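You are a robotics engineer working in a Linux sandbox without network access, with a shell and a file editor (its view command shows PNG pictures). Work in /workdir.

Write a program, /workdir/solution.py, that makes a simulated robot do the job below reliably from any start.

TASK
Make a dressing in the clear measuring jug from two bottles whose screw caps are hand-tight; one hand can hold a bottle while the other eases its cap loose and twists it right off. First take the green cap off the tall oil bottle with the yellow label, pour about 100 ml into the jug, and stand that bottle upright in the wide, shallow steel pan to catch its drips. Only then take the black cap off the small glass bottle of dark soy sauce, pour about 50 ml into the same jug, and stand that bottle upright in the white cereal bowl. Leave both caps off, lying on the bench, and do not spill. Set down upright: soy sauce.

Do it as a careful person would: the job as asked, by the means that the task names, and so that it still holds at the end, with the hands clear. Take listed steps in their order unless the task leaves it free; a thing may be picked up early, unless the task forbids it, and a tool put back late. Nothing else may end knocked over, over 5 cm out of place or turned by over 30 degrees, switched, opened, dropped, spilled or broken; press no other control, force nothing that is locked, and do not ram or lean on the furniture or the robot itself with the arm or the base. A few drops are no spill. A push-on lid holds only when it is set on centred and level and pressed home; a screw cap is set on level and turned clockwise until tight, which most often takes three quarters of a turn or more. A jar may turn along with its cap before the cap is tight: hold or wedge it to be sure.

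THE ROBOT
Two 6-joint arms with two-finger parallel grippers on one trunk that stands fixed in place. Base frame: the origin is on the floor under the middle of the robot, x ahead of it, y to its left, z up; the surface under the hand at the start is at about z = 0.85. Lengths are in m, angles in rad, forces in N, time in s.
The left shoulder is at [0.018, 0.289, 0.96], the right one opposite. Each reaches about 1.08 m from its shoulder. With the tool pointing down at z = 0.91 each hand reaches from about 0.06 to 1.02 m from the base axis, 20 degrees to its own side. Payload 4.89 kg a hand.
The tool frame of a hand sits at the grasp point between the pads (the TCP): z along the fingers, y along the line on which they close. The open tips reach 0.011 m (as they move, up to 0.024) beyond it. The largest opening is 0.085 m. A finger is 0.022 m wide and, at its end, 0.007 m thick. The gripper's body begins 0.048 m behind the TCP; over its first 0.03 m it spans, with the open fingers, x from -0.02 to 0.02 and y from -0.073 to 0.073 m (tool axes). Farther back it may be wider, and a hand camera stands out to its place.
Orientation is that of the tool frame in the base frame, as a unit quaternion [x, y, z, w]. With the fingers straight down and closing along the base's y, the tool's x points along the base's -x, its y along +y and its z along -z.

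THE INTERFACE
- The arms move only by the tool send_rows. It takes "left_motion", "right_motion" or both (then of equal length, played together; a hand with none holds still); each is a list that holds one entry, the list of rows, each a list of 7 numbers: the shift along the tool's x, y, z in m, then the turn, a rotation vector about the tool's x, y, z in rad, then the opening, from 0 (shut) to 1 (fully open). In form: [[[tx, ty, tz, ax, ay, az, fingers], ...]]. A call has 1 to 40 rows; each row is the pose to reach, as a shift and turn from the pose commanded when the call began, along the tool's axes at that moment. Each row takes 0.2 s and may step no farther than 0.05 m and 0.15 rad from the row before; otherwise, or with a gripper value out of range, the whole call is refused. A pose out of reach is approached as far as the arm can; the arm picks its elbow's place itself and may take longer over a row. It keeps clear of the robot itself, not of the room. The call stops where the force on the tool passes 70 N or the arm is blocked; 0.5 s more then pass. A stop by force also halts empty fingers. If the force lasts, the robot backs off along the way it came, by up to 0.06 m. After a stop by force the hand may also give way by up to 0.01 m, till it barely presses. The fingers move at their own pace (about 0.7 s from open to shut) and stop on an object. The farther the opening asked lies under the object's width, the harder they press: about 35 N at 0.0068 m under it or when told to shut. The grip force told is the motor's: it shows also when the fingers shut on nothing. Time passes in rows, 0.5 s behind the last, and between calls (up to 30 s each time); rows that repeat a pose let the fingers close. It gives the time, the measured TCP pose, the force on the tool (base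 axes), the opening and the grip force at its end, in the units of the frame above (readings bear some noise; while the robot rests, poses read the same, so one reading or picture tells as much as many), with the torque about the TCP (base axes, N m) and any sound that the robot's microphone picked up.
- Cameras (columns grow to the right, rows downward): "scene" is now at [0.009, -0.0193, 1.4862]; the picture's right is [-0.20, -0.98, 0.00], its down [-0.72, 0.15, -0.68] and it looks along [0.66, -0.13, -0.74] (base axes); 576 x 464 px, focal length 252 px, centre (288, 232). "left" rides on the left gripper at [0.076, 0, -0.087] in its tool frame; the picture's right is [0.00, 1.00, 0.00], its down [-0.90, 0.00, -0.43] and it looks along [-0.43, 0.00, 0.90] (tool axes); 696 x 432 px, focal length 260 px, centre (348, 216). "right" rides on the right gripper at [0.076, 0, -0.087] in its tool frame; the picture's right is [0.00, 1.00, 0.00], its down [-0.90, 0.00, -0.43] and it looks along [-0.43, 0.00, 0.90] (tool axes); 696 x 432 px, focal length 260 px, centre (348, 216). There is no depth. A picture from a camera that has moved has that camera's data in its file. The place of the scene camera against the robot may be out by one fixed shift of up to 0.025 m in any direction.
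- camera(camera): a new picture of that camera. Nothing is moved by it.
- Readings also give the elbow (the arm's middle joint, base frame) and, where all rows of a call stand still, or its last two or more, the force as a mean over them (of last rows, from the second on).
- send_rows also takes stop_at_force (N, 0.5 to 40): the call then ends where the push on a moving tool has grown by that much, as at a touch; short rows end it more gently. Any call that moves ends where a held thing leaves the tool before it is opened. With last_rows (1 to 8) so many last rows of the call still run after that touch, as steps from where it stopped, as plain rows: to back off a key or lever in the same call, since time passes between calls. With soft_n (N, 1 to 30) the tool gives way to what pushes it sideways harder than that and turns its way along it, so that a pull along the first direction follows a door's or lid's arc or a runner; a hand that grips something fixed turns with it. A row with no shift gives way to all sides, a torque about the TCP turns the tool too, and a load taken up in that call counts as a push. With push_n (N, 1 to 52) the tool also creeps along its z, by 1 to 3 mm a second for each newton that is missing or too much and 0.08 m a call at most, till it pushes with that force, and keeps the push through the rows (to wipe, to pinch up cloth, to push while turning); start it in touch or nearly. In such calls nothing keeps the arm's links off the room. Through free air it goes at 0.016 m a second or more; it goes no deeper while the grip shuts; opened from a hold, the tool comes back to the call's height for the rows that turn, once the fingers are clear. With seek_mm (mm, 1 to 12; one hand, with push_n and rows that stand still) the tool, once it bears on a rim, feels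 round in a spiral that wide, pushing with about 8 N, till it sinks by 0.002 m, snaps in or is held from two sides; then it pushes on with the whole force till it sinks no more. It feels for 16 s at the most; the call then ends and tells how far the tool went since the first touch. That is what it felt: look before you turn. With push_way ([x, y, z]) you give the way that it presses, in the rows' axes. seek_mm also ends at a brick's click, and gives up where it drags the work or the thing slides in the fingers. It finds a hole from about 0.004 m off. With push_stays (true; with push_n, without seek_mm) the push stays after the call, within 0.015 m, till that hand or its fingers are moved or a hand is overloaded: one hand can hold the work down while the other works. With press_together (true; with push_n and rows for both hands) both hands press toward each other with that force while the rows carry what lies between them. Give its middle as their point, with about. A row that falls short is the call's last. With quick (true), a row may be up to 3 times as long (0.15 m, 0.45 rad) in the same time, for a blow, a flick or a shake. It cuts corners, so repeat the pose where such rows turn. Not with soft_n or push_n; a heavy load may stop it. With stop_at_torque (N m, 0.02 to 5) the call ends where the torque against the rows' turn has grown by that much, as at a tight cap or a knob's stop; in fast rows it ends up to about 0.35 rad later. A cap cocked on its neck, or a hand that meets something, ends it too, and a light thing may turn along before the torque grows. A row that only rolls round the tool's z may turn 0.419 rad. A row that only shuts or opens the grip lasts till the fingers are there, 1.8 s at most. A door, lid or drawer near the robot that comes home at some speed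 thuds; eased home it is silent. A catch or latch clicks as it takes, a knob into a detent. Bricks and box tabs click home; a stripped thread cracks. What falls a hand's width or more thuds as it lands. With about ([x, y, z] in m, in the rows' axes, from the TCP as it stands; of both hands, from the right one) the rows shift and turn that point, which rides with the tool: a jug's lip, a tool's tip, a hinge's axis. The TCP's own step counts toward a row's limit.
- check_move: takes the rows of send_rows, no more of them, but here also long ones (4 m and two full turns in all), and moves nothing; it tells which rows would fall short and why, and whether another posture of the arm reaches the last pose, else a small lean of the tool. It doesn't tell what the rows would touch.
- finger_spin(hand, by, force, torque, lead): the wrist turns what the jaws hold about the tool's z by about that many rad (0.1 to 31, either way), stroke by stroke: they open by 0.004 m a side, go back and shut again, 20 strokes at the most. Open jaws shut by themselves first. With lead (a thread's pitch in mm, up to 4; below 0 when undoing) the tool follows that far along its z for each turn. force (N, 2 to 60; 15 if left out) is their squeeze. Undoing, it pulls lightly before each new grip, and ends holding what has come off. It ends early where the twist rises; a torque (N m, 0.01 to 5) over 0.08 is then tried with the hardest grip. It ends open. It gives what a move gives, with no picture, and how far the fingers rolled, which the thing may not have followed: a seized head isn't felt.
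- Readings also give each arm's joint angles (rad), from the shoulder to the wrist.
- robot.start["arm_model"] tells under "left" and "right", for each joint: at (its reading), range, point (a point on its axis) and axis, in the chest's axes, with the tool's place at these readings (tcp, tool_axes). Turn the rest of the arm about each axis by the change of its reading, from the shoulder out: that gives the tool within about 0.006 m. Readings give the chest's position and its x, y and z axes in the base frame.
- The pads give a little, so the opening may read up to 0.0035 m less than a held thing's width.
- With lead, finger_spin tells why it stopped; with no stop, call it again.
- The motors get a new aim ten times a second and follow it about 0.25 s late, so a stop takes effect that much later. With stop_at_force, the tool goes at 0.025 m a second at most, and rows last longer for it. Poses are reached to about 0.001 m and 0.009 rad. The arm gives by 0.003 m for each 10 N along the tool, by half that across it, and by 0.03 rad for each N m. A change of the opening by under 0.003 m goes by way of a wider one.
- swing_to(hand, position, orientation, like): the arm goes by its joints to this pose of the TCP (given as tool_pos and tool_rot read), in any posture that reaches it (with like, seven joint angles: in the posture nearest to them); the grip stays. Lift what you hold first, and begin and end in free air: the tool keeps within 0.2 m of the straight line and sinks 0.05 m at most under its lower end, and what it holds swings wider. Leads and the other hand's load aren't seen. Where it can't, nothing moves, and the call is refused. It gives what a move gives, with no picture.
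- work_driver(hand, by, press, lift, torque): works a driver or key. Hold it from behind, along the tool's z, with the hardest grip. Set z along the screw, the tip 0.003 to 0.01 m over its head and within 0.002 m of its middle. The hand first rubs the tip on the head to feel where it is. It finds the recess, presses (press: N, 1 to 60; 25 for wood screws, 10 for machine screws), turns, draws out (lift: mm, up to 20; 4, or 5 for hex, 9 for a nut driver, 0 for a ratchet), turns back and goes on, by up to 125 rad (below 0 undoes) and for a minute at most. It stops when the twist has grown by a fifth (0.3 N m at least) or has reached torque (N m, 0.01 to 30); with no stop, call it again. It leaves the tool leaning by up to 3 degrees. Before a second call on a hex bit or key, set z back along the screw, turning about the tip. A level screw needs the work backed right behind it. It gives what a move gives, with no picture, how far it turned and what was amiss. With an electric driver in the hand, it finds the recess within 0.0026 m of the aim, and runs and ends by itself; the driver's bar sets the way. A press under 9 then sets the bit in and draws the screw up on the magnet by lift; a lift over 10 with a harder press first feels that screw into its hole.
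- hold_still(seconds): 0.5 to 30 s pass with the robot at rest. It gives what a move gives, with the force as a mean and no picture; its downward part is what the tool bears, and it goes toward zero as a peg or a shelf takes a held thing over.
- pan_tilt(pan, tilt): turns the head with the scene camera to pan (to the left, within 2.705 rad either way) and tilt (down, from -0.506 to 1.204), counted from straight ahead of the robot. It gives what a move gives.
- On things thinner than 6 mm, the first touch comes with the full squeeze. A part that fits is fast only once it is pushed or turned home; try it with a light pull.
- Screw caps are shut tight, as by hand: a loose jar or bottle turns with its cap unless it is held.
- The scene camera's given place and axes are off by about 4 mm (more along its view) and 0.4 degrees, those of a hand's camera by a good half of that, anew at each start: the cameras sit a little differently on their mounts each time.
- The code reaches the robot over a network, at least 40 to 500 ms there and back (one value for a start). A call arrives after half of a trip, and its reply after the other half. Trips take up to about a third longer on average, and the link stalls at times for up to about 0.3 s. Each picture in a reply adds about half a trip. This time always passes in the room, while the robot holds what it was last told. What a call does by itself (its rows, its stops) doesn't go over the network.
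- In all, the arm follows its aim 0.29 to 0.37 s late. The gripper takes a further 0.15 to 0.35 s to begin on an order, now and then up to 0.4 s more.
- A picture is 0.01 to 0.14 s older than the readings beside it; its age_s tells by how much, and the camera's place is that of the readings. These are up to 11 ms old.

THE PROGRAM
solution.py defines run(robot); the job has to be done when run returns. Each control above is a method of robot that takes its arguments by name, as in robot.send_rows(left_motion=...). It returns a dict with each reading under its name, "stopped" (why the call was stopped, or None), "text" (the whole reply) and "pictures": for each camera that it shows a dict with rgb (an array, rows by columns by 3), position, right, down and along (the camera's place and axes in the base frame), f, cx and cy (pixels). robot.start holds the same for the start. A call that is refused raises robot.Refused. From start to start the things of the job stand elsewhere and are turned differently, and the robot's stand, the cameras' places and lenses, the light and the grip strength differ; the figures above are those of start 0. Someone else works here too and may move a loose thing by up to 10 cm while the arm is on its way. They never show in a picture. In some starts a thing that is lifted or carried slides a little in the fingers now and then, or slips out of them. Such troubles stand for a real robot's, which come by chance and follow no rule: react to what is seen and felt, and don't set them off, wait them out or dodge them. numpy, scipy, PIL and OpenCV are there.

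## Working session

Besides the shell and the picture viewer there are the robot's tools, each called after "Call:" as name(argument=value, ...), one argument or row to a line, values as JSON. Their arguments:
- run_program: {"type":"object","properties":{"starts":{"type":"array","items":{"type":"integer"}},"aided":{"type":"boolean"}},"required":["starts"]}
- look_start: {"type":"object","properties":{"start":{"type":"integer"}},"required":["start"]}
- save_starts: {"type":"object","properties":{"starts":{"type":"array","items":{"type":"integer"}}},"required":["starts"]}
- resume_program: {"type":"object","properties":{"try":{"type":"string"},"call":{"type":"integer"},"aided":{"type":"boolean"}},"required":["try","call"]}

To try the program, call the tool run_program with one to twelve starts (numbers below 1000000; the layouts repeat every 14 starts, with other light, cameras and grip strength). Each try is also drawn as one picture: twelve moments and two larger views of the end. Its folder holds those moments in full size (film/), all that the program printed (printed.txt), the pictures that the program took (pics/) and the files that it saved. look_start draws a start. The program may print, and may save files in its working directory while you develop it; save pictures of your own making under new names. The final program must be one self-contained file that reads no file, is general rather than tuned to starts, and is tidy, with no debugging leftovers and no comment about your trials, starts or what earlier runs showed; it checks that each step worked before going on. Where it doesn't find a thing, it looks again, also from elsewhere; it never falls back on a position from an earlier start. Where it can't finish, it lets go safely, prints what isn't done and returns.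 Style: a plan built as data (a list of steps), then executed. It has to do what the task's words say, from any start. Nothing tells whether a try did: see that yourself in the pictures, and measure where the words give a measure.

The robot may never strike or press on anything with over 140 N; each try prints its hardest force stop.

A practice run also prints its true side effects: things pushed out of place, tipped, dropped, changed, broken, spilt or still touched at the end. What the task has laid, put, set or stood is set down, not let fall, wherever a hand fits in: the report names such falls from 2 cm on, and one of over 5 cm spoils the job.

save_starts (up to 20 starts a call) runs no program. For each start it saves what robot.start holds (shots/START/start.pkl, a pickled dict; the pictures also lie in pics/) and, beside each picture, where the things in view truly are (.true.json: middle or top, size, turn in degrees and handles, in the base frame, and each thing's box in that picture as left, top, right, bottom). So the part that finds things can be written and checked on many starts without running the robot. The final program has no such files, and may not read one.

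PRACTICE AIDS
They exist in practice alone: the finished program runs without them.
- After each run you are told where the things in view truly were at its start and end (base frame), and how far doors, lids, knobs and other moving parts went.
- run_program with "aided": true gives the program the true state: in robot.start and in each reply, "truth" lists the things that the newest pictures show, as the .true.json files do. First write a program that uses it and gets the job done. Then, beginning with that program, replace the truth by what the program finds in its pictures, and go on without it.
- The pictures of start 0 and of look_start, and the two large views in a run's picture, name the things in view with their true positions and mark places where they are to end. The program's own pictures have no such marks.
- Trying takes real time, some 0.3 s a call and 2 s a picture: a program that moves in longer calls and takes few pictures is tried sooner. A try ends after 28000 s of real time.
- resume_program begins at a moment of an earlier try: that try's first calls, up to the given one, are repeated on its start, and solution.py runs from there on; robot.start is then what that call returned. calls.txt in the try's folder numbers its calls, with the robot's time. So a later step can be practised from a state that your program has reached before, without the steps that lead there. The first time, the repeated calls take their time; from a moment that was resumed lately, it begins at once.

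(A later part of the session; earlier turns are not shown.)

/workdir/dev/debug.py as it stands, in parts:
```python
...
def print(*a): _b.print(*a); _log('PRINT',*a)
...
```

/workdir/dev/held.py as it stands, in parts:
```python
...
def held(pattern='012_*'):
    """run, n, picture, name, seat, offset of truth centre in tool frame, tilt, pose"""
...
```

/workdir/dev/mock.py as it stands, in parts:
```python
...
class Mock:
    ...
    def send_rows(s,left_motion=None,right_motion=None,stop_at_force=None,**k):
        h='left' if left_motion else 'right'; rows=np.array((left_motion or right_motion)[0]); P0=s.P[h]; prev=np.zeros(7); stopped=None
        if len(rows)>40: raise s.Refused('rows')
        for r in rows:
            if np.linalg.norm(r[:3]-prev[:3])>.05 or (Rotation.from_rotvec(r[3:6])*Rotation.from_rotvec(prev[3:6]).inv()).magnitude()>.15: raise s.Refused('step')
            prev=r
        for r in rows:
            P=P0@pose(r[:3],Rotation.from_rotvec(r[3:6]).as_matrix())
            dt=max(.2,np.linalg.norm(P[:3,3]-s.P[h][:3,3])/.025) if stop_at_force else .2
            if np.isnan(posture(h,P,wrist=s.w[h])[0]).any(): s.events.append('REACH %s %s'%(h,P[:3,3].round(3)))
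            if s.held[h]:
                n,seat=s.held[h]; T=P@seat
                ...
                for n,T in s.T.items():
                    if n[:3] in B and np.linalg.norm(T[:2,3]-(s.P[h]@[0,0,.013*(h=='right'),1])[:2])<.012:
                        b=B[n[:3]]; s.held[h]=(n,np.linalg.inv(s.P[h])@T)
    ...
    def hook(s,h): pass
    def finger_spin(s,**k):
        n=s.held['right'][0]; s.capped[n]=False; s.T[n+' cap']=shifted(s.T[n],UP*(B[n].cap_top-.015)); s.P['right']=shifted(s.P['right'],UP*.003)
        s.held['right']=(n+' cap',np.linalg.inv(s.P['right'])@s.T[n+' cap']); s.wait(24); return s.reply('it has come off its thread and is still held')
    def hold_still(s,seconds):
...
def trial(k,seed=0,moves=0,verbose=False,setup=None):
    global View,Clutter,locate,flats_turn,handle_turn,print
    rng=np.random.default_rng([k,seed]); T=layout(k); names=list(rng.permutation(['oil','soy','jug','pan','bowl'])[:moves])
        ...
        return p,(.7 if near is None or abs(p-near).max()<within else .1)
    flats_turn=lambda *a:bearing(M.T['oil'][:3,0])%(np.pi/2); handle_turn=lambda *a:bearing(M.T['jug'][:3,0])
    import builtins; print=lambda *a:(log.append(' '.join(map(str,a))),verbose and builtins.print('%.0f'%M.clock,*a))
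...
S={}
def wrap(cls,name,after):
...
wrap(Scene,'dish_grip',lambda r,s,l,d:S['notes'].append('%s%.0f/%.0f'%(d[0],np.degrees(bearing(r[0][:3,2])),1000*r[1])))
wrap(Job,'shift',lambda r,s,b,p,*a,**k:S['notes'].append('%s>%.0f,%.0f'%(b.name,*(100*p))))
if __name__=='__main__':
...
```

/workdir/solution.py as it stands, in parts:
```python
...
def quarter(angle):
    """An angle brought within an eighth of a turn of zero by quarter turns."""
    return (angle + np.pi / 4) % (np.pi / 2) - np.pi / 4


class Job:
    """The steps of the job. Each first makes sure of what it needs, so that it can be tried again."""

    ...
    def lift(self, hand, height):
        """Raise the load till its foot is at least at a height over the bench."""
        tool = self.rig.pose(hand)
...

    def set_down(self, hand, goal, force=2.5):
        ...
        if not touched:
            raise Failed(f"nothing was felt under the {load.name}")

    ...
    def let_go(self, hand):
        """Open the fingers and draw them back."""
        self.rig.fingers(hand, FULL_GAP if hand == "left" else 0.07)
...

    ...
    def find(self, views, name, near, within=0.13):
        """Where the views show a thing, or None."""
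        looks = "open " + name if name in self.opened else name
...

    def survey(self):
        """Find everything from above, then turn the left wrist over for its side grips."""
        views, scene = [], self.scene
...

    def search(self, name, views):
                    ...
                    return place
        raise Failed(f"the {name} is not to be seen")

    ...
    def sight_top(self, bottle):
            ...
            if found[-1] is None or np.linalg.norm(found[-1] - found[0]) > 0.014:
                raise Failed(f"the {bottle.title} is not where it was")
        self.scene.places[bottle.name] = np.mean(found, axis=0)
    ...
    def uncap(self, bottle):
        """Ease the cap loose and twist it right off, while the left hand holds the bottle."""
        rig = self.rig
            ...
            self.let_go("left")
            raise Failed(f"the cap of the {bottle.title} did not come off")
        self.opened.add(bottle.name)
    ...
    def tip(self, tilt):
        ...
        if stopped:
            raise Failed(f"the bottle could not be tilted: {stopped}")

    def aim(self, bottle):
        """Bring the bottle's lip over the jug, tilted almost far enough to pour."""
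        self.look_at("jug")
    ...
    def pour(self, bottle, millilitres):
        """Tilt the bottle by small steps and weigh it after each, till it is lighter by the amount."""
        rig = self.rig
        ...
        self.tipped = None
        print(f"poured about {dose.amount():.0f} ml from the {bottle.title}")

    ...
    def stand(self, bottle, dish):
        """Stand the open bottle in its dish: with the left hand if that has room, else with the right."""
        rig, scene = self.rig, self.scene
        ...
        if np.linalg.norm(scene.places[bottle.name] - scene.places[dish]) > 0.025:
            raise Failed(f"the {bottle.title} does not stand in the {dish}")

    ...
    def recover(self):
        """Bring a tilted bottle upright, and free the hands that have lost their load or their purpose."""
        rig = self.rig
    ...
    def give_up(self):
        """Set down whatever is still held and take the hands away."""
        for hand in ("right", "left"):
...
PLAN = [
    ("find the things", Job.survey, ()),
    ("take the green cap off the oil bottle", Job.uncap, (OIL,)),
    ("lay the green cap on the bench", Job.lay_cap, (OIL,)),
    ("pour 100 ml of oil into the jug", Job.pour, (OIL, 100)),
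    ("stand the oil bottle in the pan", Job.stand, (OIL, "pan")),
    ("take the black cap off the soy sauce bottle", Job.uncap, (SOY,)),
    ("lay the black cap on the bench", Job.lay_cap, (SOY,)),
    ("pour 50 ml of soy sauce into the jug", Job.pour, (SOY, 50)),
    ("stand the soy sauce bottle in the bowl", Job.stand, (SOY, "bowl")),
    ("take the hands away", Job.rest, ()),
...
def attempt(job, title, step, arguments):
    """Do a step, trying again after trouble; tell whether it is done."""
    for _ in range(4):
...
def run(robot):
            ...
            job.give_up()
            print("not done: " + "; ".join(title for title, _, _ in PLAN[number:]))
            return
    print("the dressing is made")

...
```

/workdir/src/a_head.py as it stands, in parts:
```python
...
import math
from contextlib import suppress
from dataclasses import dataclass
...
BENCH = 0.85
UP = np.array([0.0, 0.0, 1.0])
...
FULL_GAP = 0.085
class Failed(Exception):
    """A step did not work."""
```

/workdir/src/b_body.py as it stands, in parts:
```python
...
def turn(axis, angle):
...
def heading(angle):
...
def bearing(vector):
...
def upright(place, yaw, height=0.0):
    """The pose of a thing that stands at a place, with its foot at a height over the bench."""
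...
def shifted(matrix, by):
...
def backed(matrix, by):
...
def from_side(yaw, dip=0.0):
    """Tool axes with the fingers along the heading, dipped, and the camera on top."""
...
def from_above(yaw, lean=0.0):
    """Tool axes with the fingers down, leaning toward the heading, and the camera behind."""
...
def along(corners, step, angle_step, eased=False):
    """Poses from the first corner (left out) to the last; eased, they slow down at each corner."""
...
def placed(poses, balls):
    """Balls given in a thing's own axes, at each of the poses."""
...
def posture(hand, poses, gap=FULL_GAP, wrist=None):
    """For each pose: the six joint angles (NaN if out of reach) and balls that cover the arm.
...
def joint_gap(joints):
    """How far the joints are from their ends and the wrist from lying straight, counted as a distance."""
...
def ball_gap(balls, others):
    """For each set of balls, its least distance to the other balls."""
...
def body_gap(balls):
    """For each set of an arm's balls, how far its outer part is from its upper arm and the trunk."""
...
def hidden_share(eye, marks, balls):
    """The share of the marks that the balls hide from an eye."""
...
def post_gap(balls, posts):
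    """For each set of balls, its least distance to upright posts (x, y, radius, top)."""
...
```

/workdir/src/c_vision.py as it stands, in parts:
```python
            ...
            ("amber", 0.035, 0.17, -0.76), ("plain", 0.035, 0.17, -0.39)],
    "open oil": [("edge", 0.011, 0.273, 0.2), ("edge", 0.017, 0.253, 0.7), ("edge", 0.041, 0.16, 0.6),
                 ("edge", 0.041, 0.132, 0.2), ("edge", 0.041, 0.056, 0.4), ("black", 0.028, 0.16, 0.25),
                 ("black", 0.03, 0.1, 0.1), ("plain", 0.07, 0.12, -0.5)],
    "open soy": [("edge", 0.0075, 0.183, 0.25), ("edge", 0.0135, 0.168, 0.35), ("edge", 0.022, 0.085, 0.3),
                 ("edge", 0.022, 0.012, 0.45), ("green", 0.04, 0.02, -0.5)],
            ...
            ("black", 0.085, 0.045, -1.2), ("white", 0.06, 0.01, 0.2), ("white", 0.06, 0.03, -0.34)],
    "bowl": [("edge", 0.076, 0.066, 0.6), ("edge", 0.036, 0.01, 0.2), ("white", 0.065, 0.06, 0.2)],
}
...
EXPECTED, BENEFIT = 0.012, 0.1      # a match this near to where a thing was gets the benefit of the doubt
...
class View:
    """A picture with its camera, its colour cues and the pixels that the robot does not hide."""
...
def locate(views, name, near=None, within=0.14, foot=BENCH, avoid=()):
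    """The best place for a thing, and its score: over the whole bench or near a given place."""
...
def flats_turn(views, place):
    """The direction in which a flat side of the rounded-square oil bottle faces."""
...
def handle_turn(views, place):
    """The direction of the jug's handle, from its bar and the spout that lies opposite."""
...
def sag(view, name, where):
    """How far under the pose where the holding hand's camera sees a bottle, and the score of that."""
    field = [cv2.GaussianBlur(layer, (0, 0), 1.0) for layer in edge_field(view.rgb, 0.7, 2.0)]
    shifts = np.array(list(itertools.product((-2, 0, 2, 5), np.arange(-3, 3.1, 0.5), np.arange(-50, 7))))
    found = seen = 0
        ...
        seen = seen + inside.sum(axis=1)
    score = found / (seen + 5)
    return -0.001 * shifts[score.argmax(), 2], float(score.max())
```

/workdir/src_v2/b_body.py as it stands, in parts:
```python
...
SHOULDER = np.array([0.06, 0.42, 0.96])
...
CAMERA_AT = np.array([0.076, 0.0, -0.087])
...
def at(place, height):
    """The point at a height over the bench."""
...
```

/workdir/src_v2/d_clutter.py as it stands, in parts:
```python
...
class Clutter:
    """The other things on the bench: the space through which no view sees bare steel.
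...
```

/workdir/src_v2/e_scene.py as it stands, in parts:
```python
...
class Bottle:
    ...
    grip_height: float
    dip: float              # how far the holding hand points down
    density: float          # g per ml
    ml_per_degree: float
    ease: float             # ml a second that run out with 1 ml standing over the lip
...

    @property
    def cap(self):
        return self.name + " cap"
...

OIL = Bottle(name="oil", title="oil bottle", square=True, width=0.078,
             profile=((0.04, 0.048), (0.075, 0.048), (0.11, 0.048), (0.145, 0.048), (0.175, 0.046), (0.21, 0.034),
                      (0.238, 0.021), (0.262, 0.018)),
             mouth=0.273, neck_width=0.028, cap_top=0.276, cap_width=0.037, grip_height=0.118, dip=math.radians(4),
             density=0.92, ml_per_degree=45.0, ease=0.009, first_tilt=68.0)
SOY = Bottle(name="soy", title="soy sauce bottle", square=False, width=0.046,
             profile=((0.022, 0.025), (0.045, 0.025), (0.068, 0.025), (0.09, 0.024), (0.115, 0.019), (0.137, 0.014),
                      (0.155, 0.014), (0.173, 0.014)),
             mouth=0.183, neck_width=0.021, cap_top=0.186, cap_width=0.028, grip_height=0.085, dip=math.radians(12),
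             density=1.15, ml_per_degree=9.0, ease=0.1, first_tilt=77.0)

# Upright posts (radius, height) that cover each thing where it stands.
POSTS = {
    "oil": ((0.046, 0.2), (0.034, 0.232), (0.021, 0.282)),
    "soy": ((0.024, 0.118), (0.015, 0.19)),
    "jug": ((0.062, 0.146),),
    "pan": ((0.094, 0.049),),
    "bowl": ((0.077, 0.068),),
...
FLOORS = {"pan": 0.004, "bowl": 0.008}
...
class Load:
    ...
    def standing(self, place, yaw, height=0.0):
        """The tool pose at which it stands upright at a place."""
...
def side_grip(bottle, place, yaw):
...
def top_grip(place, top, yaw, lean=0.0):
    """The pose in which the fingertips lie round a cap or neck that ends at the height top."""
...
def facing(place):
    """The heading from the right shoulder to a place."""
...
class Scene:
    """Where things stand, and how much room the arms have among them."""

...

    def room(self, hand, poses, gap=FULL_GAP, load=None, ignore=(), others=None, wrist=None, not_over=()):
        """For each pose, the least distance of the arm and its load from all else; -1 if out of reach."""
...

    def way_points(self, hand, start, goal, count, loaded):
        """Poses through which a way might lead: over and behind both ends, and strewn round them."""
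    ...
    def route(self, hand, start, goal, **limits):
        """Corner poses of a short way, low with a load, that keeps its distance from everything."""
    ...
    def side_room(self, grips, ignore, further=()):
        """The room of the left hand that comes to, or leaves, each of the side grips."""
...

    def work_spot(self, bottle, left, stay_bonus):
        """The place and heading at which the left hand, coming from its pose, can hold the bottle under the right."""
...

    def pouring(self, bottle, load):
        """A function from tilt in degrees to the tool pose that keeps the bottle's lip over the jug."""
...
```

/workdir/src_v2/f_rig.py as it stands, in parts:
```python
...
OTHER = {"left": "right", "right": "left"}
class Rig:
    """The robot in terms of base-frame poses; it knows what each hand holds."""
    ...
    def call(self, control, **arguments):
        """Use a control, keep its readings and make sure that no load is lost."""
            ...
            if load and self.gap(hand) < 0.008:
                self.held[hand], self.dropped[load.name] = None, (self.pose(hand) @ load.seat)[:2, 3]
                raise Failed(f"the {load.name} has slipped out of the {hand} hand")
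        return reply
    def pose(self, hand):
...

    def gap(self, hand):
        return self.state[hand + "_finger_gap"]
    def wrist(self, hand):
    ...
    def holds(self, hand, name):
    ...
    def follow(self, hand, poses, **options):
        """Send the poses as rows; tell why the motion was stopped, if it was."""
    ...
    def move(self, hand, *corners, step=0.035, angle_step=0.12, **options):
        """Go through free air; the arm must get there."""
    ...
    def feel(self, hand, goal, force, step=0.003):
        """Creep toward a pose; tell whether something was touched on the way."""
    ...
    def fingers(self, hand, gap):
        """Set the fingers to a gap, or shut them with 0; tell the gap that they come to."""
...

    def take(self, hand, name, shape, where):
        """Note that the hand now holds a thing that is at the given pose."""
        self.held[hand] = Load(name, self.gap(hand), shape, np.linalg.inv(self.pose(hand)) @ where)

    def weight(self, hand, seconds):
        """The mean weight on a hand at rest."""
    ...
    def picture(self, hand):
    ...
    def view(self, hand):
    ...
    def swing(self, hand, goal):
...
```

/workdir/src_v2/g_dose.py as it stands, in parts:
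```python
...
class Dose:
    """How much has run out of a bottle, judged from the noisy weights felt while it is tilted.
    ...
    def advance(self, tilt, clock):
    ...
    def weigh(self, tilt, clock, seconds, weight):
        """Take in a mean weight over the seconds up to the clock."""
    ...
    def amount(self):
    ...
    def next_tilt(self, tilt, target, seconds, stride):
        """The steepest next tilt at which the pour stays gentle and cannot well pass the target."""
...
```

```bash
cd /workdir; python3 - <<'E'
def sub(path, old, new):
    s=open(path).read(); assert s.count(old)==1,(path,old,s.count(old)); open(path,'w').write(s.replace(old,new))
def between(path, a, e, new):
    s=open(path).read(); i=s.index(a); j=s.index(e,i); open(path,'w').write(s[:i]+new+s[j:])
c='src/c_vision.py'
sub(c,'''sees a bottle, and the score of that."""''','''sees a bottle."""''')
sub(c,'''    score = found / (seen + 5)
    return -0.001 * shifts[score.argmax(), 2], float(score.max())''','''    return -0.001 * shifts[(found / (seen + 5)).argmax(), 2]''')
sub(c,'np.arange(-50, 7)','np.arange(-50, 9)')
sub(c,'''    "bowl": [("edge", 0.076, 0.066, 0.6), ("edge", 0.036, 0.01, 0.2), ("white", 0.065, 0.06, 0.2)],''',
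'''    "bowl": [("edge", 0.076, 0.066, 0.72), ("edge", 0.036, 0.01, 0.28), ("dark", 0.065, 0.06, -0.3),
             ("white", 0.065, 0.06, 0.3), ("white", 0.1, 0.06, -0.3)],''')
e='src/e_scene.py'
sub(e,'''    dip: float              # how far the holding hand points down
''','''    dip: float              # how far the holding hand points down
    most_slide: float       # after sliding down farther in the hand it is gripped anew
''')
between(e,'OIL = Bottle(','# Upright posts','''OIL = Bottle(name="oil", title="oil bottle", square=True, width=0.078,
             profile=((0.04, 0.048), (0.075, 0.048), (0.11, 0.048), (0.145, 0.048), (0.175, 0.046), (0.21, 0.034),
                      (0.238, 0.021), (0.262, 0.018)),
             mouth=0.273, neck_width=0.03, cap_top=0.276, cap_width=0.037,
             grip_height=0.118, dip=math.radians(4), most_slide=0.025,
             density=0.92, ml_per_degree=45.0, ease=0.009, first_tilt=68.0)
SOY = Bottle(name="soy", title="soy sauce bottle", square=False, width=0.046,
             profile=((0.022, 0.025), (0.045, 0.025), (0.068, 0.025), (0.09, 0.024), (0.115, 0.019), (0.137, 0.014),
                      (0.155, 0.014), (0.173, 0.014)),
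             mouth=0.183, neck_width=0.022, cap_top=0.186, cap_width=0.028,
             grip_height=0.085, dip=math.radians(12), most_slide=0.016,
             density=1.15, ml_per_degree=9.0, ease=0.1, first_tilt=77.0)

''')
between(e,'HOVER = ','    @property\n    def balls','''LEANS = (0.0, 0.25, 0.45, 0.65)
ROOMY, SNUG, TIGHT = 0.03, 0.018, 0.008


@dataclass
class Load:
    """What a hand holds."""
    name: str
    width: float
    shape: np.ndarray       # balls that cover it, in its own axes
    grip: np.ndarray        # its pose in the tool's axes when it was gripped
    slide: float = 0.0      # how far it has slid down since
    first_sag: float = None

    @property
    def seat(self):
        """Its pose in the tool's axes."""
        return self.grip @ pose(-UP * self.slide, np.eye(3))

''')
sub(e,'''    """Where things stand, and how much room the arms have among them."""''','''    """Where the things stand that no hand holds, and how much room the arms have among them."""''')
between(e,'    def room(self','    def way_points','''    def floor(self, place):
        """The height over the bench at which a thing stands at a place."""
        return max(floor if np.linalg.norm(place - self.places.get(dish, np.inf)) < 0.035 else 0.0
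                   for dish, floor in FLOORS.items())

    def room(self, hand, poses, gap=FULL_GAP, load=None, ignore=(), others=None, wrist=None):
        """For each pose, the least distance of the arm and its load from all else; -1 if out of reach."""
        joints, balls = posture(hand, poses, gap, wrist)
        rooms = [(balls[..., 2] - balls[..., 3]).min(axis=1) - BENCH, body_gap(balls) - 0.04, joint_gap(joints)]
        if load:
            balls = np.hstack([balls, placed(poses, load.balls)])
        rooms.append(post_gap(balls, self.posts(ignore)))
        if self.clutter:
            rooms.append(self.clutter.gap(balls))
        if others is not None:
            rooms.append(ball_gap(balls, others) - 0.012)
        return np.nan_to_num(np.min(rooms, axis=0), nan=-1.0)

''')
between(e,'    def work_spot(','    def pouring(','''    def top_room(self, grips, bottle, left):
        """The room of the right hand that comes to, or leaves, each of the grips on a bottle's top."""
        grips, limits = np.reshape(grips, (-1, 4, 4)), dict(gap=bottle.cap_width + 0.036, ignore=[bottle.name])
        others = posture("left", left, bottle.width)[1][0]
        further = np.array([grips, [backed(grip, 0.06) for grip in grips], [shifted(grip, UP * 0.1) for grip in grips]])
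        return np.min([self.room("right", poses, others=others, **limits) for poses in further], axis=0)

    def work_spot(self, bottle, left):
        """The place and heading at which the left hand, coming from its pose, can hold the bottle under the right."""
        here = self.places[bottle.name]
        yaws = np.radians(np.arange(-100, 21, 10))
        own = self.turns[bottle.name] + np.arange(-4, 4) * np.pi / 2 if bottle.square else yaws
        options = [(here, yaw) for yaw in own if -2 < yaw < 0.6]
        options += [(np.array([x, y]), yaw) for x in np.arange(0.33, 0.67, 0.03)
                    for y in np.arange(-0.22, 0.3, 0.03) for yaw in yaws]
        grips = np.array([side_grip(bottle, place, yaw) for place, yaw in options])
        over = np.array([top_grip(place, bottle.cap_top + 0.06, yaw) for place, yaw in options])
        shapes = placed([upright(place, 0) for place, _ in options], bottle.shape)
        room = np.min([self.side_room(grips, [bottle.name], [(0.12, 0.15), (0.16, 0.28)]),
                       self.room("right", over, ignore=[bottle.name]),
                       post_gap(shapes, self.posts([bottle.name])), self.clutter.gap(shapes)], axis=0)
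        moved = np.linalg.norm([place - here for place, _ in options], axis=1)
        merit = np.minimum(room, 0.045) - 0.04 * moved + 0.012 * (moved == 0)
        for best in np.argsort(-np.where(room > TIGHT, merit, -np.inf))[:min(12, (room > TIGHT).sum())]:
            place, yaw = options[best]
            right = posture("right", top_grip(place, bottle.cap_top, yaw), bottle.cap_width)[1][0]
            others = np.vstack([right, shapes[best]])
            with suppress(Failed):
                self.route("left", left, backed(grips[best], 0.085), ignore=[bottle.name], others=others)
                return place, yaw
        raise Failed(f"there is no room to hold the {bottle.title}")

    def carrying(self, bottle, top, start, ends, left_now, left_then):
        """The right hand's grip on a bottle's top, at a height, and the best of the ends to carry it to."""
        leans, offs = np.array(list(itertools.product(LEANS, np.arange(-2.0, 1.3, 0.4)))).T
        place = start[:2, 3]
        grips = np.array([top_grip(place, top, facing(place) + off, lean) for lean, off in zip(leans, offs)])
        goals = (np.array(ends) @ np.linalg.inv(start))[:, None] @ grips
        room = np.minimum(self.top_room(grips, bottle, left_now),
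                          self.top_room(goals, bottle, left_then).reshape(len(ends), -1))
        merit = np.minimum(room, 0.022) - 0.02 * leans - 0.001 * (abs(offs) + np.arange(len(ends))[:, None])
        end, grip = np.unravel_index(np.where(room > TIGHT, merit, -np.inf).argmax(), room.shape)
        if room[end, grip] <= TIGHT:
            raise Failed(f"the {bottle.title} is out of reach")
        return grips[grip], ends[end]

    def dish_grip(self, load, dish):
        """The pose in which the left hand stands its load in the dish and gets away, and its room."""
        yaws = np.radians(np.arange(-120, 51, 3))
        grips = [load.standing(self.places[dish], yaw, FLOORS[dish]) for yaw in yaws]
        room = self.side_room(grips, [dish])
        natural = bearing(self.places[dish] - SHOULDER[:2])
        best = int((np.minimum(room, 0.05) - 0.01 * abs(yaws - natural)).argmax())
        return grips[best], room[best]

    def free_spot(self, hand, here, yaws, **limits):
        """The pose in which a hand stands its load on a free part of the bench, not beyond the jug or a dish."""
        spots = np.array(list(itertools.product(np.arange(0.35, 0.66, 0.025), np.arange(-0.45, 0.3, 0.025))))
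        apart = lambda points, names: np.min([np.linalg.norm(points - self.places[name], axis=-1) - POSTS[name][0][0]
                                              for name in names], axis=0)
        passing = apart(np.linspace(here, spots, 9)[2:], ["jug", *FLOORS]).min(axis=0)
        merit = (0.3 * np.minimum(apart(spots, self.places), 0.06) + np.minimum(passing, 0.04)
                 - 0.1 * np.linalg.norm(spots - here, axis=1))
        poses = np.array([limits["load"].standing(spot, yaw) for yaw in yaws for spot in spots])
        room = self.room(hand, [shifted(end, UP * 0.035) for end in poses], **limits)
        if hand == "left":
            over = [top_grip(spot, 0.25, yaw) for yaw in yaws for spot in spots]
            room = np.min([room, self.side_room(poses, ()), self.room("right", over)], axis=0)
        return poses[(np.minimum(room, 0.035) + np.tile(merit, len(yaws)) - (room < TIGHT)).argmax()]

    def viewpoints(self, name, start, others):
        """Poses from which the right camera has a good view of a thing, the best first."""
        place, posts = self.places[name], POSTS[name]
        middle = at(place, 0.6 * posts[-1][1])
        marks = np.array([at(place + radius * heading(angle)[:2], height) for angle in np.arange(8) * np.pi / 4
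                          for radius, height in ((0.75 * posts[0][0], 0.0), *posts)])
        poses, rays, merits = [], [], []
        for yaw, slant, far in itertools.product(np.radians(np.arange(-90, 151, 30)), (0.0, 0.25, 0.5, 0.75, 0.95),
                                                 (0.28, 0.36, 0.46, 0.58, 0.7)):
            sight = math.sin(slant) * heading(yaw) - math.cos(slant) * UP
            axes = from_above(yaw, slant - 0.22)
            poses.append(pose(middle - far * sight - axes @ CAMERA_AT, axes))
            rays.append(np.c_[middle - np.linspace(0.06, far, 14)[:, None] * sight, np.zeros(14)])
            merits.append(-0.5 * far - 0.1 * slant - 0.02 * abs(yaw - 0.5)
                          - 0.1 * np.linalg.norm(poses[-1][:3, 3] - start[:3, 3]))
        fit = (self.room("right", poses, others=others) > 0.04) & (np.array(poses)[:, 2, 3] > BENCH + 0.22)
        poses, rays, merits = (np.array(values)[fit] for values in (poses, rays, merits))
        if not fit.any():
            return poses
        merits += 3 * np.minimum(np.minimum(post_gap(rays, self.posts([name])), self.clutter.gap(rays)), 0.02)
        merits -= [0.8 * hidden_share(ray[-1, :3], marks, others) for ray in rays]
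        return poses[np.argsort(-merits)]

''')
f='src/f_rig.py'
sub(f,'''(self.pose(hand) @ load.seat)[:2, 3]
''','''(self.pose(hand) @ load.seat)[:2, 3]
''')
sub(f,'''    def gap(self, hand):''','''    def where(self, hand):
        """The pose of what the hand holds."""
        return self.pose(hand) @ self.held[hand].seat

    def gap(self, hand):''')
sub(f,'''    def take(self, hand, name, shape, where):
        """Note that the hand now holds a thing that is at the given pose."""
        self.held[hand] = Load(name, self.gap(hand), shape, np.linalg.inv(self.pose(hand)) @ where)

''','')
E
cat > src/h_job.py <<'E'
# ---------------------------------------------------------------- the steps

SURVEY = (("right", (0.36, -0.27, 1.32), 0.0), ("left", (0.33, 0.2, 1.32), 0.0), ("left", (0.5, 0.53, 1.33), 0.1),
          ("right", (0.46, -0.04, 1.32), 0.0), ("right", (0.62, -0.3, 1.3), 0.1), ("left", (0.7, 0.22, 1.3), 0.2))
SEARCH = ((0.4, -0.3, 1.3), (0.36, 0.05, 1.3), (0.62, 0.08, 1.3), (0.62, -0.25, 1.3))
REST = {"left": pose((0.58, 0.44, 1.3), from_side(0.0, 0.3)), "right": pose((0.42, -0.4, 1.28), from_above(0.3))}
SURE = {"oil": 0.36, "soy": 0.36, "open oil": 0.38, "open soy": 0.36, "jug": 0.3, "pan": 0.38, "bowl": 0.45,
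        "oil cap": 0.38, "soy cap": 0.4}
LEAST_ROOM = {"pan": 0.004, "bowl": 0.016}      # with less, the right hand brings the bottle to the dish
CAP_SHAPE = np.array([[0, 0, 0.012, 0.02]])


def quarter(angle):
    """An angle brought within an eighth of a turn of zero by quarter turns."""
    return (angle + np.pi / 4) % (np.pi / 2) - np.pi / 4


class Job:
    """The steps of the job. Each first makes sure of what it needs, so that it can be tried again."""

    def __init__(self, robot):
        self.rig = Rig(robot)
        self.scene = Scene()
        self.opened = set()
        self.doses = {}
        self.tipped = None          # (the function from tilt to tool pose, the tilt) while pouring

    # -- getting about

    def limits(self, hand):
        return dict(gap=max(self.rig.gap(hand), self.rig.opening[hand] * FULL_GAP), load=self.rig.held[hand],
                    others=self.rig.balls(OTHER[hand]), wrist=self.rig.wrist(hand))

    def travel(self, hand, goal):
        start = self.rig.pose(hand)
        if not np.allclose(start, goal, atol=0.002):
            pace = dict(step=0.02, angle_step=0.08) if self.rig.held[hand] else {}
            self.rig.move(hand, *self.scene.route(hand, start, goal, **self.limits(hand)), **pace)

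    def lift(self, hand, height):
        """Raise the load till its foot is at least at a height over the bench."""
        missing = BENCH + height - self.rig.where(hand)[2, 3]
        if missing > 0.002:
            self.rig.move(hand, shifted(self.rig.pose(hand), UP * missing), step=0.012)

    def set_down(self, hand):
        """Lower the load by feel till it stands."""
        rig, load = self.rig, self.rig.held[hand]
        height = lambda: rig.where(hand)[2, 3] - BENCH - self.scene.floor(rig.where(hand)[:2, 3])
        if not rig.feel(hand, shifted(rig.pose(hand), -UP * (height() + 0.06)), 2.5, step=0.002):
            raise Failed(f"nothing was felt under the {load.name}")
        if height() > 0.025:
            rig.move(hand, shifted(rig.pose(hand), UP * 0.02), step=0.012)
            raise Failed(f"the {load.name} met something on its way down")
        load.slide += height()

    def set_aside(self, hand):
        """Stand the load on a free part of the bench nearby, and keep hold of it."""
        self.lift(hand, 0.02)
        where = self.rig.where(hand)
        yaws = np.radians(np.arange(-70, 6, 15)) if hand == "left" else [bearing(where[:3, 0])]
        self.travel(hand, shifted(self.scene.free_spot(hand, where[:2, 3], yaws, **self.limits(hand)), UP * 0.03))
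        self.set_down(hand)

    def rest(self):
        for hand in ("left", "right"):
            self.travel(hand, REST[hand])

    # -- looking

    def find(self, views, name, near=None, within=0.14):
        """Where the views show a thing, or None."""
        looks = "open " + name if name in self.opened else name
        may_share = lambda a, b: a in self.opened and b in FLOORS
        taken = [(place, POSTS[other][0][0] + 0.01) for other, place in self.scene.places.items()
                 if other != name and not may_share(name, other) and not may_share(other, name)]
        foot = self.scene.floor(near) if name in self.opened else 0.0
        place, score = locate(views, looks, near, within, BENCH + foot, taken)
        expected = near is not None and np.linalg.norm(place - near) < EXPECTED
        return place if score + BENEFIT * expected > SURE[looks] else None

    def survey(self):
        """Find everything from above, then turn the left wrist over for its side grips."""
        views, scene = [], self.scene
        for hand, position, lean in SURVEY:
            self.travel(hand, pose(position, from_above(0.0, lean)))
            views.append(self.rig.view(hand))
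        for name in ("oil", "bowl", "soy", "pan", "jug"):
            place = self.find(views, name)
            scene.places[name] = self.search(name, views) if place is None else place
        scene.turns["jug"] = handle_turn(views, scene.places["jug"])
        scene.clutter = Clutter(views, [(place, POSTS[name][0][0] + (0.055 if name == "jug" else 0.03))
                                        for name, place in scene.places.items()])
        self.rig.swing("left", REST["left"])

    def search(self, name, views, near=None):
        """Look for a thing far and wide, from further places."""
        for position in SEARCH:
            with suppress(Failed):
                self.travel("right", pose(position, from_above(0.0)))
                views.append(self.rig.view("right"))
                place = self.find(views[-3:], name, near, within=0.25) if len(views) > 1 else None
                if place is not None:
                    return place
        raise Failed(f"the {name} is not to be seen")

    def look_at(self, name, sweep=()):
        """See anew where a thing stands, clear of the poses that the left hand is to take; tell whether it has moved.

        A new place is believed only when it is seen from two sides.
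        """
        scene, before = self.scene, self.scene.places[name]
        views, tried = [], []
        for goal in scene.viewpoints(name, self.rig.pose("right"), self.rig.balls("left", sweep)):
            if len(tried) == 4 or any(np.linalg.norm(goal[:3, 3] - position) < 0.1 for position in tried):
                continue
            tried.append(goal[:3, 3])
            with suppress(Failed):
                self.travel("right", goal)
                views.append(self.rig.view("right"))
                place = self.find(views[-2:], name, before)
                if place is not None and (len(views) > 1 or np.linalg.norm(place - before) < EXPECTED):
                    break
        else:
            place = self.search(name, views, before)
        scene.places[name], moved = place, np.linalg.norm(place - before) > EXPECTED
        if name == "jug" and (moved or not len(sweep)):
            scene.turns[name] = handle_turn(views[-2:], place)
        return moved

    def top(self, bottle):
        """The height over its foot at which a bottle is pinched to carry it, and its width there."""
        if bottle.name in self.opened:
            return bottle.mouth, bottle.neck_width
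        return bottle.cap_top - 0.012, bottle.cap_width

    def sight(self, bottle):
        """Centre on a bottle's top from two opposite sides, so that the camera's own error cancels; tell its pose."""
        scene, name = self.scene, bottle.name
        self.look_at(name)
        place, views, found = scene.places[name], [], []
        overs = [backed(top_grip(place, bottle.cap_top + scene.floor(place), facing(place), lean), 0.06)
                 for lean in LEANS]
        pairs = [[over @ pose((0, 0, 0), turn(UP, roll)) for roll in (-np.pi / 2, np.pi / 2)] for over in overs]
        rooms = [min(SNUG, *scene.room("right", pair, **self.limits("right"))) for pair in pairs]
        for goal in pairs[int(np.argmax(rooms))]:
            self.travel("right", goal)
            views.append(self.rig.view("right"))
            found.append(self.find(views[-1:], name, place, within=0.025))
            if found[-1] is None or np.linalg.norm(found[-1] - found[0]) > 0.016:
                raise Failed(f"the {bottle.title} is not where it was")
        place = scene.places[name] = np.mean(found, axis=0)
        scene.turns[name] = flats_turn(views, place) if bottle.square else 0.0
        return upright(place, scene.turns[name], scene.floor(place))

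    def slid(self, bottle):
        """See whether the bottle has slid farther down in the left hand, and allow for it."""
        rig, load = self.rig, self.rig.held["left"]
        seen = sag(View(rig.picture("left")), bottle.name, rig.pose("left") @ load.grip)
        if load.first_sag is None:
            load.first_sag = seen
        slide = seen - load.first_sag if rig.gap("left") > load.width - 0.004 else 0.06
        if slide < load.slide + 0.004:
            return False
        load.slide = slide
        return True

    # -- taking hold and letting go

    def hold(self, hand, name, shape, where):
        """Note that the hand now holds a thing that is at the given pose."""
        self.rig.held[hand] = Load(name, self.rig.gap(hand), shape, np.linalg.inv(self.rig.pose(hand)) @ where)
        self.scene.places.pop(name, None)

    def release(self, hand):
        rig, load = self.rig, self.rig.held[hand]
        if load and not rig.holds(OTHER[hand], load.name):
            self.scene.places[load.name] = rig.where(hand)[:2, 3]
        rig.fingers(hand, FULL_GAP if hand == "left" else min(rig.gap(hand) + 0.034, FULL_GAP))

    def let_go(self, hand):
        """Open the fingers and draw them back."""
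        self.release(hand)
        self.rig.move(hand, backed(self.rig.pose(hand), 0.085 if hand == "left" else 0.06), step=0.015)

    def close_on(self, hand, bottle, grip, width, where):
        """Feel forward to the grip and shut the hand on a bottle that stands at a pose."""
        if self.rig.feel(hand, grip, 5.0, step=0.005) or abs(self.rig.fingers(hand, 0) - width) > 0.006:
            self.let_go(hand)
            raise Failed(f"the {hand} hand missed the {bottle.title}")
        self.hold(hand, bottle.name, bottle.shape, where)

    def pinch(self, bottle, grip, where):
        """Come down round a bottle's cap or neck and shut the right hand on it."""
        width = self.top(bottle)[1]
        self.rig.opening["right"] = (width + 0.036) / FULL_GAP
        self.travel("right", backed(grip, 0.055))
        self.close_on("right", bottle, grip, width, where)

    def carry(self, end, height):
        """Bring the bottle in the right hand to a height over the pose in which it is to stand."""
        self.lift("right", 0.012)
        self.travel("right", shifted(end, UP * height) @ np.linalg.inv(self.rig.held["right"].seat))

    def take(self, bottle):
        """Bring a bottle by its top to where both hands have room, and grip its body with the left hand."""
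        rig, scene = self.rig, self.scene
        if rig.holds("left", bottle.name):
            return
        self.travel("left", REST["left"])
        start = self.sight(bottle)
        spot, yaw = scene.work_spot(bottle, REST["left"])
        grip, own = side_grip(bottle, spot, yaw), scene.turns[bottle.name]
        stays = np.allclose(spot, start[:2, 3])
        spins = quarter(yaw - own) + np.array([0, -0.5, 0.5]) * np.pi if bottle.square else (0, -0.4, -0.8, 0.4, -1.2)
        ends = [start] if stays else [upright(spot, own + spin) for spin in spins]
        pinch, end = scene.carrying(bottle, self.top(bottle)[0] + scene.floor(start[:2, 3]), start, ends,
                                    REST["left"], grip)
        self.pinch(bottle, pinch, start)
        if not stays:
            self.carry(end, 0.012)
            self.set_down("right")
        self.travel("left", backed(grip, 0.085))
        rig.move("left", backed(grip, 0.055))
        self.close_on("left", bottle, grip, bottle.width, upright(spot, yaw))
        self.let_go("right")

    def secure(self, bottle, height):
        """Raise the bottle in the left hand to a height; if it has slid far, stand it and grip it anew."""
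        rig = self.rig
        for _ in range(3):
            self.slid(bottle)
            if rig.held["left"].slide < bottle.most_slide:
                self.lift("left", height)
                self.slid(bottle)
            if rig.held["left"].slide < bottle.most_slide:
                self.lift("left", height)
                return
            self.travel("right", REST["right"])
            self.set_aside("left")
            place, yaw = rig.where("left")[:2, 3], bearing(rig.where("left")[:3, 0])
            self.release("left")
            self.close_on("left", bottle, side_grip(bottle, place, yaw), bottle.width, upright(place, yaw))
        raise Failed(f"the {bottle.title} keeps sliding")

    # -- caps

    def uncap(self, bottle):
        """Ease the cap loose and twist it right off, while the left hand holds the bottle."""
        rig = self.rig
        if bottle.name in self.opened:
            return
        self.take(bottle)
        where = rig.where("left")
        self.pinch(bottle, top_grip(where[:2, 3], bottle.cap_top, bearing(where[:3, 0])), where)
        for _ in range(4):
            reply = rig.call("finger_spin", hand="right", by=-12.0, force=30.0, torque=2.0, lead=-3.0)
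            if "come off" in (reply["stopped"] or ""):
                break
        else:
            raise Failed(f"the cap of the {bottle.title} did not come off")
        self.opened.add(bottle.name)
        tool = rig.pose("right")
        self.hold("right", bottle.cap, CAP_SHAPE, pose(tool[:3, 3] - 0.022 * UP, turn(UP, bearing(-tool[:3, 0]))))
        self.lift("right", bottle.mouth + 0.032)

    def lay_cap(self, bottle):
        """Lay the cap on a free part of the bench, and see that it lies there."""
        if self.rig.holds("right", bottle.cap):
            self.set_aside("right")
            self.let_go("right")
        self.look_at(bottle.cap)

    # -- pouring

    def tip(self, tilt):
        tool, start = self.tipped
        self.tipped = tool, tilt
        tilts = np.linspace(start, tilt, max(1, math.ceil(abs(tilt - start) / 3)) + 1)[1:]
        stopped = self.rig.follow("left", [tool(tilt) for tilt in tilts])
        if stopped:
            raise Failed(f"the bottle could not be tilted: {stopped}")

    def aim(self, bottle):
        """Bring the bottle's lip over the jug, tilted almost far enough to pour."""
        self.look_at("jug")
        for _ in range(6):
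            self.secure(bottle, 0.025)
            tool = self.scene.pouring(bottle, self.rig.held["left"])
            sweep = [tool(tilt) for tilt in range(0, 111, 15)]
            sweep += list(along([self.rig.pose("left"), tool(0)], 0.08, 0.4))
            if self.look_at("jug", sweep):
                continue
            self.travel("left", tool(0))
            if self.slid(bottle) or self.look_at("jug", sweep):
                continue
            self.tipped = tool, 0
            self.tip(bottle.first_tilt)
            if not self.look_at("jug", sweep):
                return
            self.tip(0)
        raise Failed(f"the {bottle.title} could not be brought over the jug")

    def pour(self, bottle, millilitres):
        """Tilt the bottle by small steps and weigh it after each, till it is lighter by the amount."""
        rig = self.rig
        self.take(bottle)
        self.aim(bottle)
        dose = self.doses.setdefault(bottle.name, Dose(bottle, rig.state["clock"]))

        def weigh_at(tilt, seconds):
            dose.advance(self.tipped[1], rig.state["clock"] + 0.6)
            self.tip(tilt)
            weight = rig.weight("left", seconds)
            dose.weigh(tilt, rig.state["clock"], seconds, weight)

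        tilt = bottle.first_tilt
        weigh_at(tilt, 30)
        for _ in range(3):
            if dose.amount() > 0.94 * millilitres:
                break
            while dose.amount() < 0.97 * millilitres and tilt < 112:
                tilt = dose.next_tilt(tilt, millilitres, 6.0, 2.5)
                weigh_at(tilt, 4)
            weigh_at(bottle.first_tilt, 30)
        self.tip(0)
        self.tipped = None
        if dose.amount() < 0.85 * millilitres:
            raise Failed(f"only about {dose.amount():.0f} ml have run out")
        print(f"poured about {dose.amount():.0f} ml from the {bottle.title}")

    # -- putting away

    def stand(self, bottle, dish):
        """Stand the open bottle in its dish: with the left hand if that has room, else with the right."""
        if not self.rig.holds("left", bottle.name):
            if self.stands_in(bottle, dish):
                return
            self.stand_from_above(bottle, self.sight(bottle), dish)
        elif not self.stand_from_side(bottle, dish):
            self.set_aside("left")
            self.look_at(dish)
            self.stand_from_above(bottle, self.rig.where("left"), dish)
        if not self.stands_in(bottle, dish):
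            raise Failed(f"the {bottle.title} does not stand in the {dish}")

    def stands_in(self, bottle, dish):
        places = self.scene.places
        self.travel("left", REST["left"])
        self.look_at(bottle.name)
        if np.linalg.norm(places[bottle.name] - places[dish]) > 0.03:
            self.look_at(dish)
        return np.linalg.norm(places[bottle.name] - places[dish]) < 0.03

    def stand_from_side(self, bottle, dish):
        """Tell whether the left hand had room to stand the bottle in the dish."""
        rig, scene = self.rig, self.scene
        clear = POSTS[dish][0][1] + 0.03
        for _ in range(6):
            self.travel("right", REST["right"])
            if scene.dish_grip(rig.held["left"], dish)[1] < LEAST_ROOM[dish]:
                return False
            self.secure(bottle, clear)
            grip = scene.dish_grip(rig.held["left"], dish)[0]
            self.travel("left", shifted(grip, UP * clear))
            if self.look_at(dish, [grip, backed(grip, 0.085)]) or self.slid(bottle):
                continue
            rig.move("left", shifted(rig.pose("left"), [*(scene.places[dish] - rig.where("left")[:2, 3]), 0]))
            self.set_down("left")
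            if not self.look_at(dish, [backed(grip, 0.085)]):
                self.let_go("left")
                return True
        raise Failed(f"the {bottle.title} could not be brought into the {dish}")

    def stand_from_above(self, bottle, start, dish):
        """Take the bottle by its neck from the pose in which it stands, and carry it into the dish."""
        rig, scene = self.rig, self.scene
        clear, own = POSTS[dish][0][1] + 0.025, bearing(start[:3, 0])
        ends = [upright(scene.places[dish], own + spin, FLOORS[dish]) for spin in (0, 0.5, -0.5, 1.0)]
        pinch, end = scene.carrying(bottle, bottle.mouth + scene.floor(start[:2, 3]), start, ends,
                                    rig.pose("left"), REST["left"])
        self.pinch(bottle, pinch, start)
        if rig.held["left"]:
            self.let_go("left")
            self.travel("left", REST["left"])
        self.carry(end, clear)
        seen = self.find([rig.view("right")], dish, scene.places[dish])
        if seen is not None and np.linalg.norm(seen - scene.places[dish]) > EXPECTED:
            scene.places[dish] = end[:2, 3] = seen
            self.carry(end, clear)
        self.set_down("right")
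        self.let_go("right")

    # -- after a failed step

    def recover(self):
        """Bring a tilted bottle upright, and free the hands that have lost their load or their purpose."""
        rig = self.rig
        rig.weight("left", 1.0)
        if self.tipped and rig.held["left"]:
            self.tip(0)
        self.tipped = None
        while rig.dropped:
            name, place = rig.dropped.popitem()
            if not any(rig.holds(hand, name) for hand in OTHER):
                self.scene.places[name] = place
        if any(rig.holds("right", bottle.name) for bottle in (OIL, SOY)):
            if rig.where("right")[2, 3] > BENCH + 0.01:
                self.set_aside("right")
            self.let_go("right")
        for hand, load in list(rig.held.items()):
            capped = hand == "left" and load and load.name not in self.opened
            if capped or not load and rig.opening[hand] == 0:
                self.let_go(hand)

    def give_up(self):
        """Set down whatever is still held and take the hands away."""
        for hand in ("right", "left"):
            with suppress(Failed):
                if self.rig.held[hand]:
                    self.set_aside(hand)
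                    self.let_go(hand)
                self.travel(hand, REST[hand])


@dataclass(frozen=True)
class Step:
    title: str
    action: Callable
    arguments: tuple = ()
    vital: bool = True      # whether the steps after it depend on it


PLAN = [
    Step("find the things", Job.survey),
    Step("take the green cap off the oil bottle", Job.uncap, (OIL,)),
    Step("lay the green cap on the bench", Job.lay_cap, (OIL,), vital=False),
    Step("pour 100 ml of oil into the jug", Job.pour, (OIL, 100)),
    Step("stand the oil bottle in the pan", Job.stand, (OIL, "pan")),
    Step("take the black cap off the soy sauce bottle", Job.uncap, (SOY,)),
    Step("lay the black cap on the bench", Job.lay_cap, (SOY,), vital=False),
    Step("pour 50 ml of soy sauce into the jug", Job.pour, (SOY, 50)),
    Step("stand the soy sauce bottle in the bowl", Job.stand, (SOY, "bowl")),
    Step("take the hands away", Job.rest),
]


def attempt(job, step):
    """Do a step, trying again after trouble; tell whether it is done."""
    for _ in range(4 if step.vital else 2):
        try:
            step.action(job, *step.arguments)
            return True
        except Failed as trouble:
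            print(f"{step.title}: {trouble}")
        for _ in range(2):
            with suppress(Failed):
                job.recover()
                break
    return False


def run(robot):
    job, undone = Job(robot), []
    for number, step in enumerate(PLAN):
        if attempt(job, step):
            continue
        if step.vital or job.rig.held["right"]:
            undone += PLAN[number:]
            job.give_up()
            break
        undone.append(step)
    print("not done: " + "; ".join(step.title for step in undone) if undone else "the dressing is made")
E
python3 - <<'E'
def sub(path, old, new):
    s=open(path).read(); assert s.count(old)==1,(path,old,s.count(old)); open(path,'w').write(s.replace(old,new))
sub('/workdir/src/a_head.py','from contextlib import suppress','from collections.abc import Callable\nfrom contextlib import suppress')
m='/workdir/dev/mock.py'
sub(m,"if np.isnan(posture(h,P,wrist=s.w[h])[0]).any():","if not joint_gap(posture(h,P,wrist=s.w[h])[0])[0]>-.01:")
sub(m,"global View,Clutter,locate,","global sag,View,Clutter,locate,")
sub(m,"    flats_turn=lambda","    sag=lambda v,n,where:(where[:3,3]-M.T[n][:3,3])@where[:3,2]+rng.normal(0,.001)\n    flats_turn=lambda")
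sub(m,"""wrap(Job,'shift',lambda r,s,b,p,*a,**k:S['notes'].append('%s>%.0f,%.0f'%(b.name,*(100*p))))""",
"""wrap(Scene,'carrying',lambda r,s,b,*a,**k:S['notes'].append('%s>%.0f,%.0f(L%.0f)'%(b.name,*(100*r[1][:2,3]),np.degrees(np.arccos(min(1,-r[0][2,2]))))))
wrap(Job,'set_aside',lambda r,s,h:S['notes'].append('%s@%.0f,%.0f'%(s.rig.held[h].name.replace(' ',''),*(100*s.rig.where(h)[:2,3]))))""")
sub(m,"np.linalg.norm(T[:2,3]-(s.P[h]@[0,0,.013*(h=='right'),1])[:2])<.012","np.linalg.norm(T[:2,3]-(s.P[h]@[0,0,.013*(h=='right'),1])[:2])<.012 and 'cap' not in n")
E
sh dev/both.sh "[0]" 0
```

```text
0 0 OK 744s cpu 13 ml 104 53  room 0.031 oil>57,-7(L0) oilcap@35,-15 p21/30 p21/30 soy>55,14(L0) soycap@63,3 b-72/27 b-72/27
1 0 OK 819s cpu 17 ml 99 49  room 0.033 oil>66,-1(L14) oilcap@38,-22 p-6/53 p-6/53 soy>51,17(L0) soycap@60,8 b-63/44 b-63/44
2 0 OK 717s cpu 16 ml 99 51  room 0.032 oil>60,2(L0) oilcap@45,-15 p-12/54 p-12/54 soy>51,17(L0) soycap@60,8 b-45/76 b-45/76
3 0 OK 820s cpu 12 ml 101 50  room 0.030 oil>54,2(L0) oilcap@45,-12 p-15/49 p-15/49 soy>42,-1(L0) soycap@55,3 b-45/41 b-45/41
4 0 OK 773s cpu 20 ml 98 45  room 0.033 oil>62,9(L14) oilcap@63,-10 p12/50 p12/50 soy>51,23(L14) soycap@60,13 b-66/19 b-66/19
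5 0 OK 731s cpu 18 ml 97 50  room 0.031 oil>57,2(L0) oilcap@55,-30 p15/50 p15/50 soy>51,23(L0) soycap@58,10 b-57/23 b-57/23
6 0 OK 762s cpu 12 ml 107 55  room 0.033 oil>54,5(L0) oilcap@37,-10 p3/57 p3/57 soy>51,23(L14) soycap@60,13 b-54/50 b-54/50
7 0 OK 723s cpu 14 ml 90 51  room 0.032 oil>60,5(L0) oilcap@43,-5 p6/52 p6/52 soy>51,14(L0) soycap@60,5 b-66/11 soy@60,-5 soy>72,-26(L0)
8 0 OK 736s cpu 14 ml 100 51  room 0.031 oil>63,5(L14) oilcap@38,-17 p45/40 p45/41 soy>51,23(L0) soycap@60,13 b-60/45 b-60/45
9 0 OK 755s cpu 16 ml 100 50  room 0.033 oil>60,5(L14) oilcap@60,-15 p9/52 p9/52 soy>51,23(L0) soycap@60,13 b-48/49 b-48/49
10 0 OK 772s cpu 13 ml 103 47  room 0.030 oil>60,5(L0) oilcap@35,-10 p9/51 p9/51 soy>51,23(L0) soycap@60,13 b-66/15 soy@50,0 soy>67,-17(L0)
11 0 OK 719s cpu 14 ml 95 48  room 0.034 oil>51,-1(L0) oilcap@37,-17 p15/52 p15/52 soy>48,23(L0) soycap@58,15 b-45/56 b-45/56
12 0 OK 719s cpu 12 ml 93 52  room 0.038 oil>60,2(L0) oilcap@38,0 p-3/57 p-3/57 soy>51,17(L0) soycap@60,8 b-87/22 b-87/22
13 0 OK 779s cpu 12 ml 95 49  room 0.032 oil>48,5(L0) oilcap@63,-7 p-27/47 p-27/47 soy>51,23(L0) soycap@60,13 b-78/19 b-78/19
```

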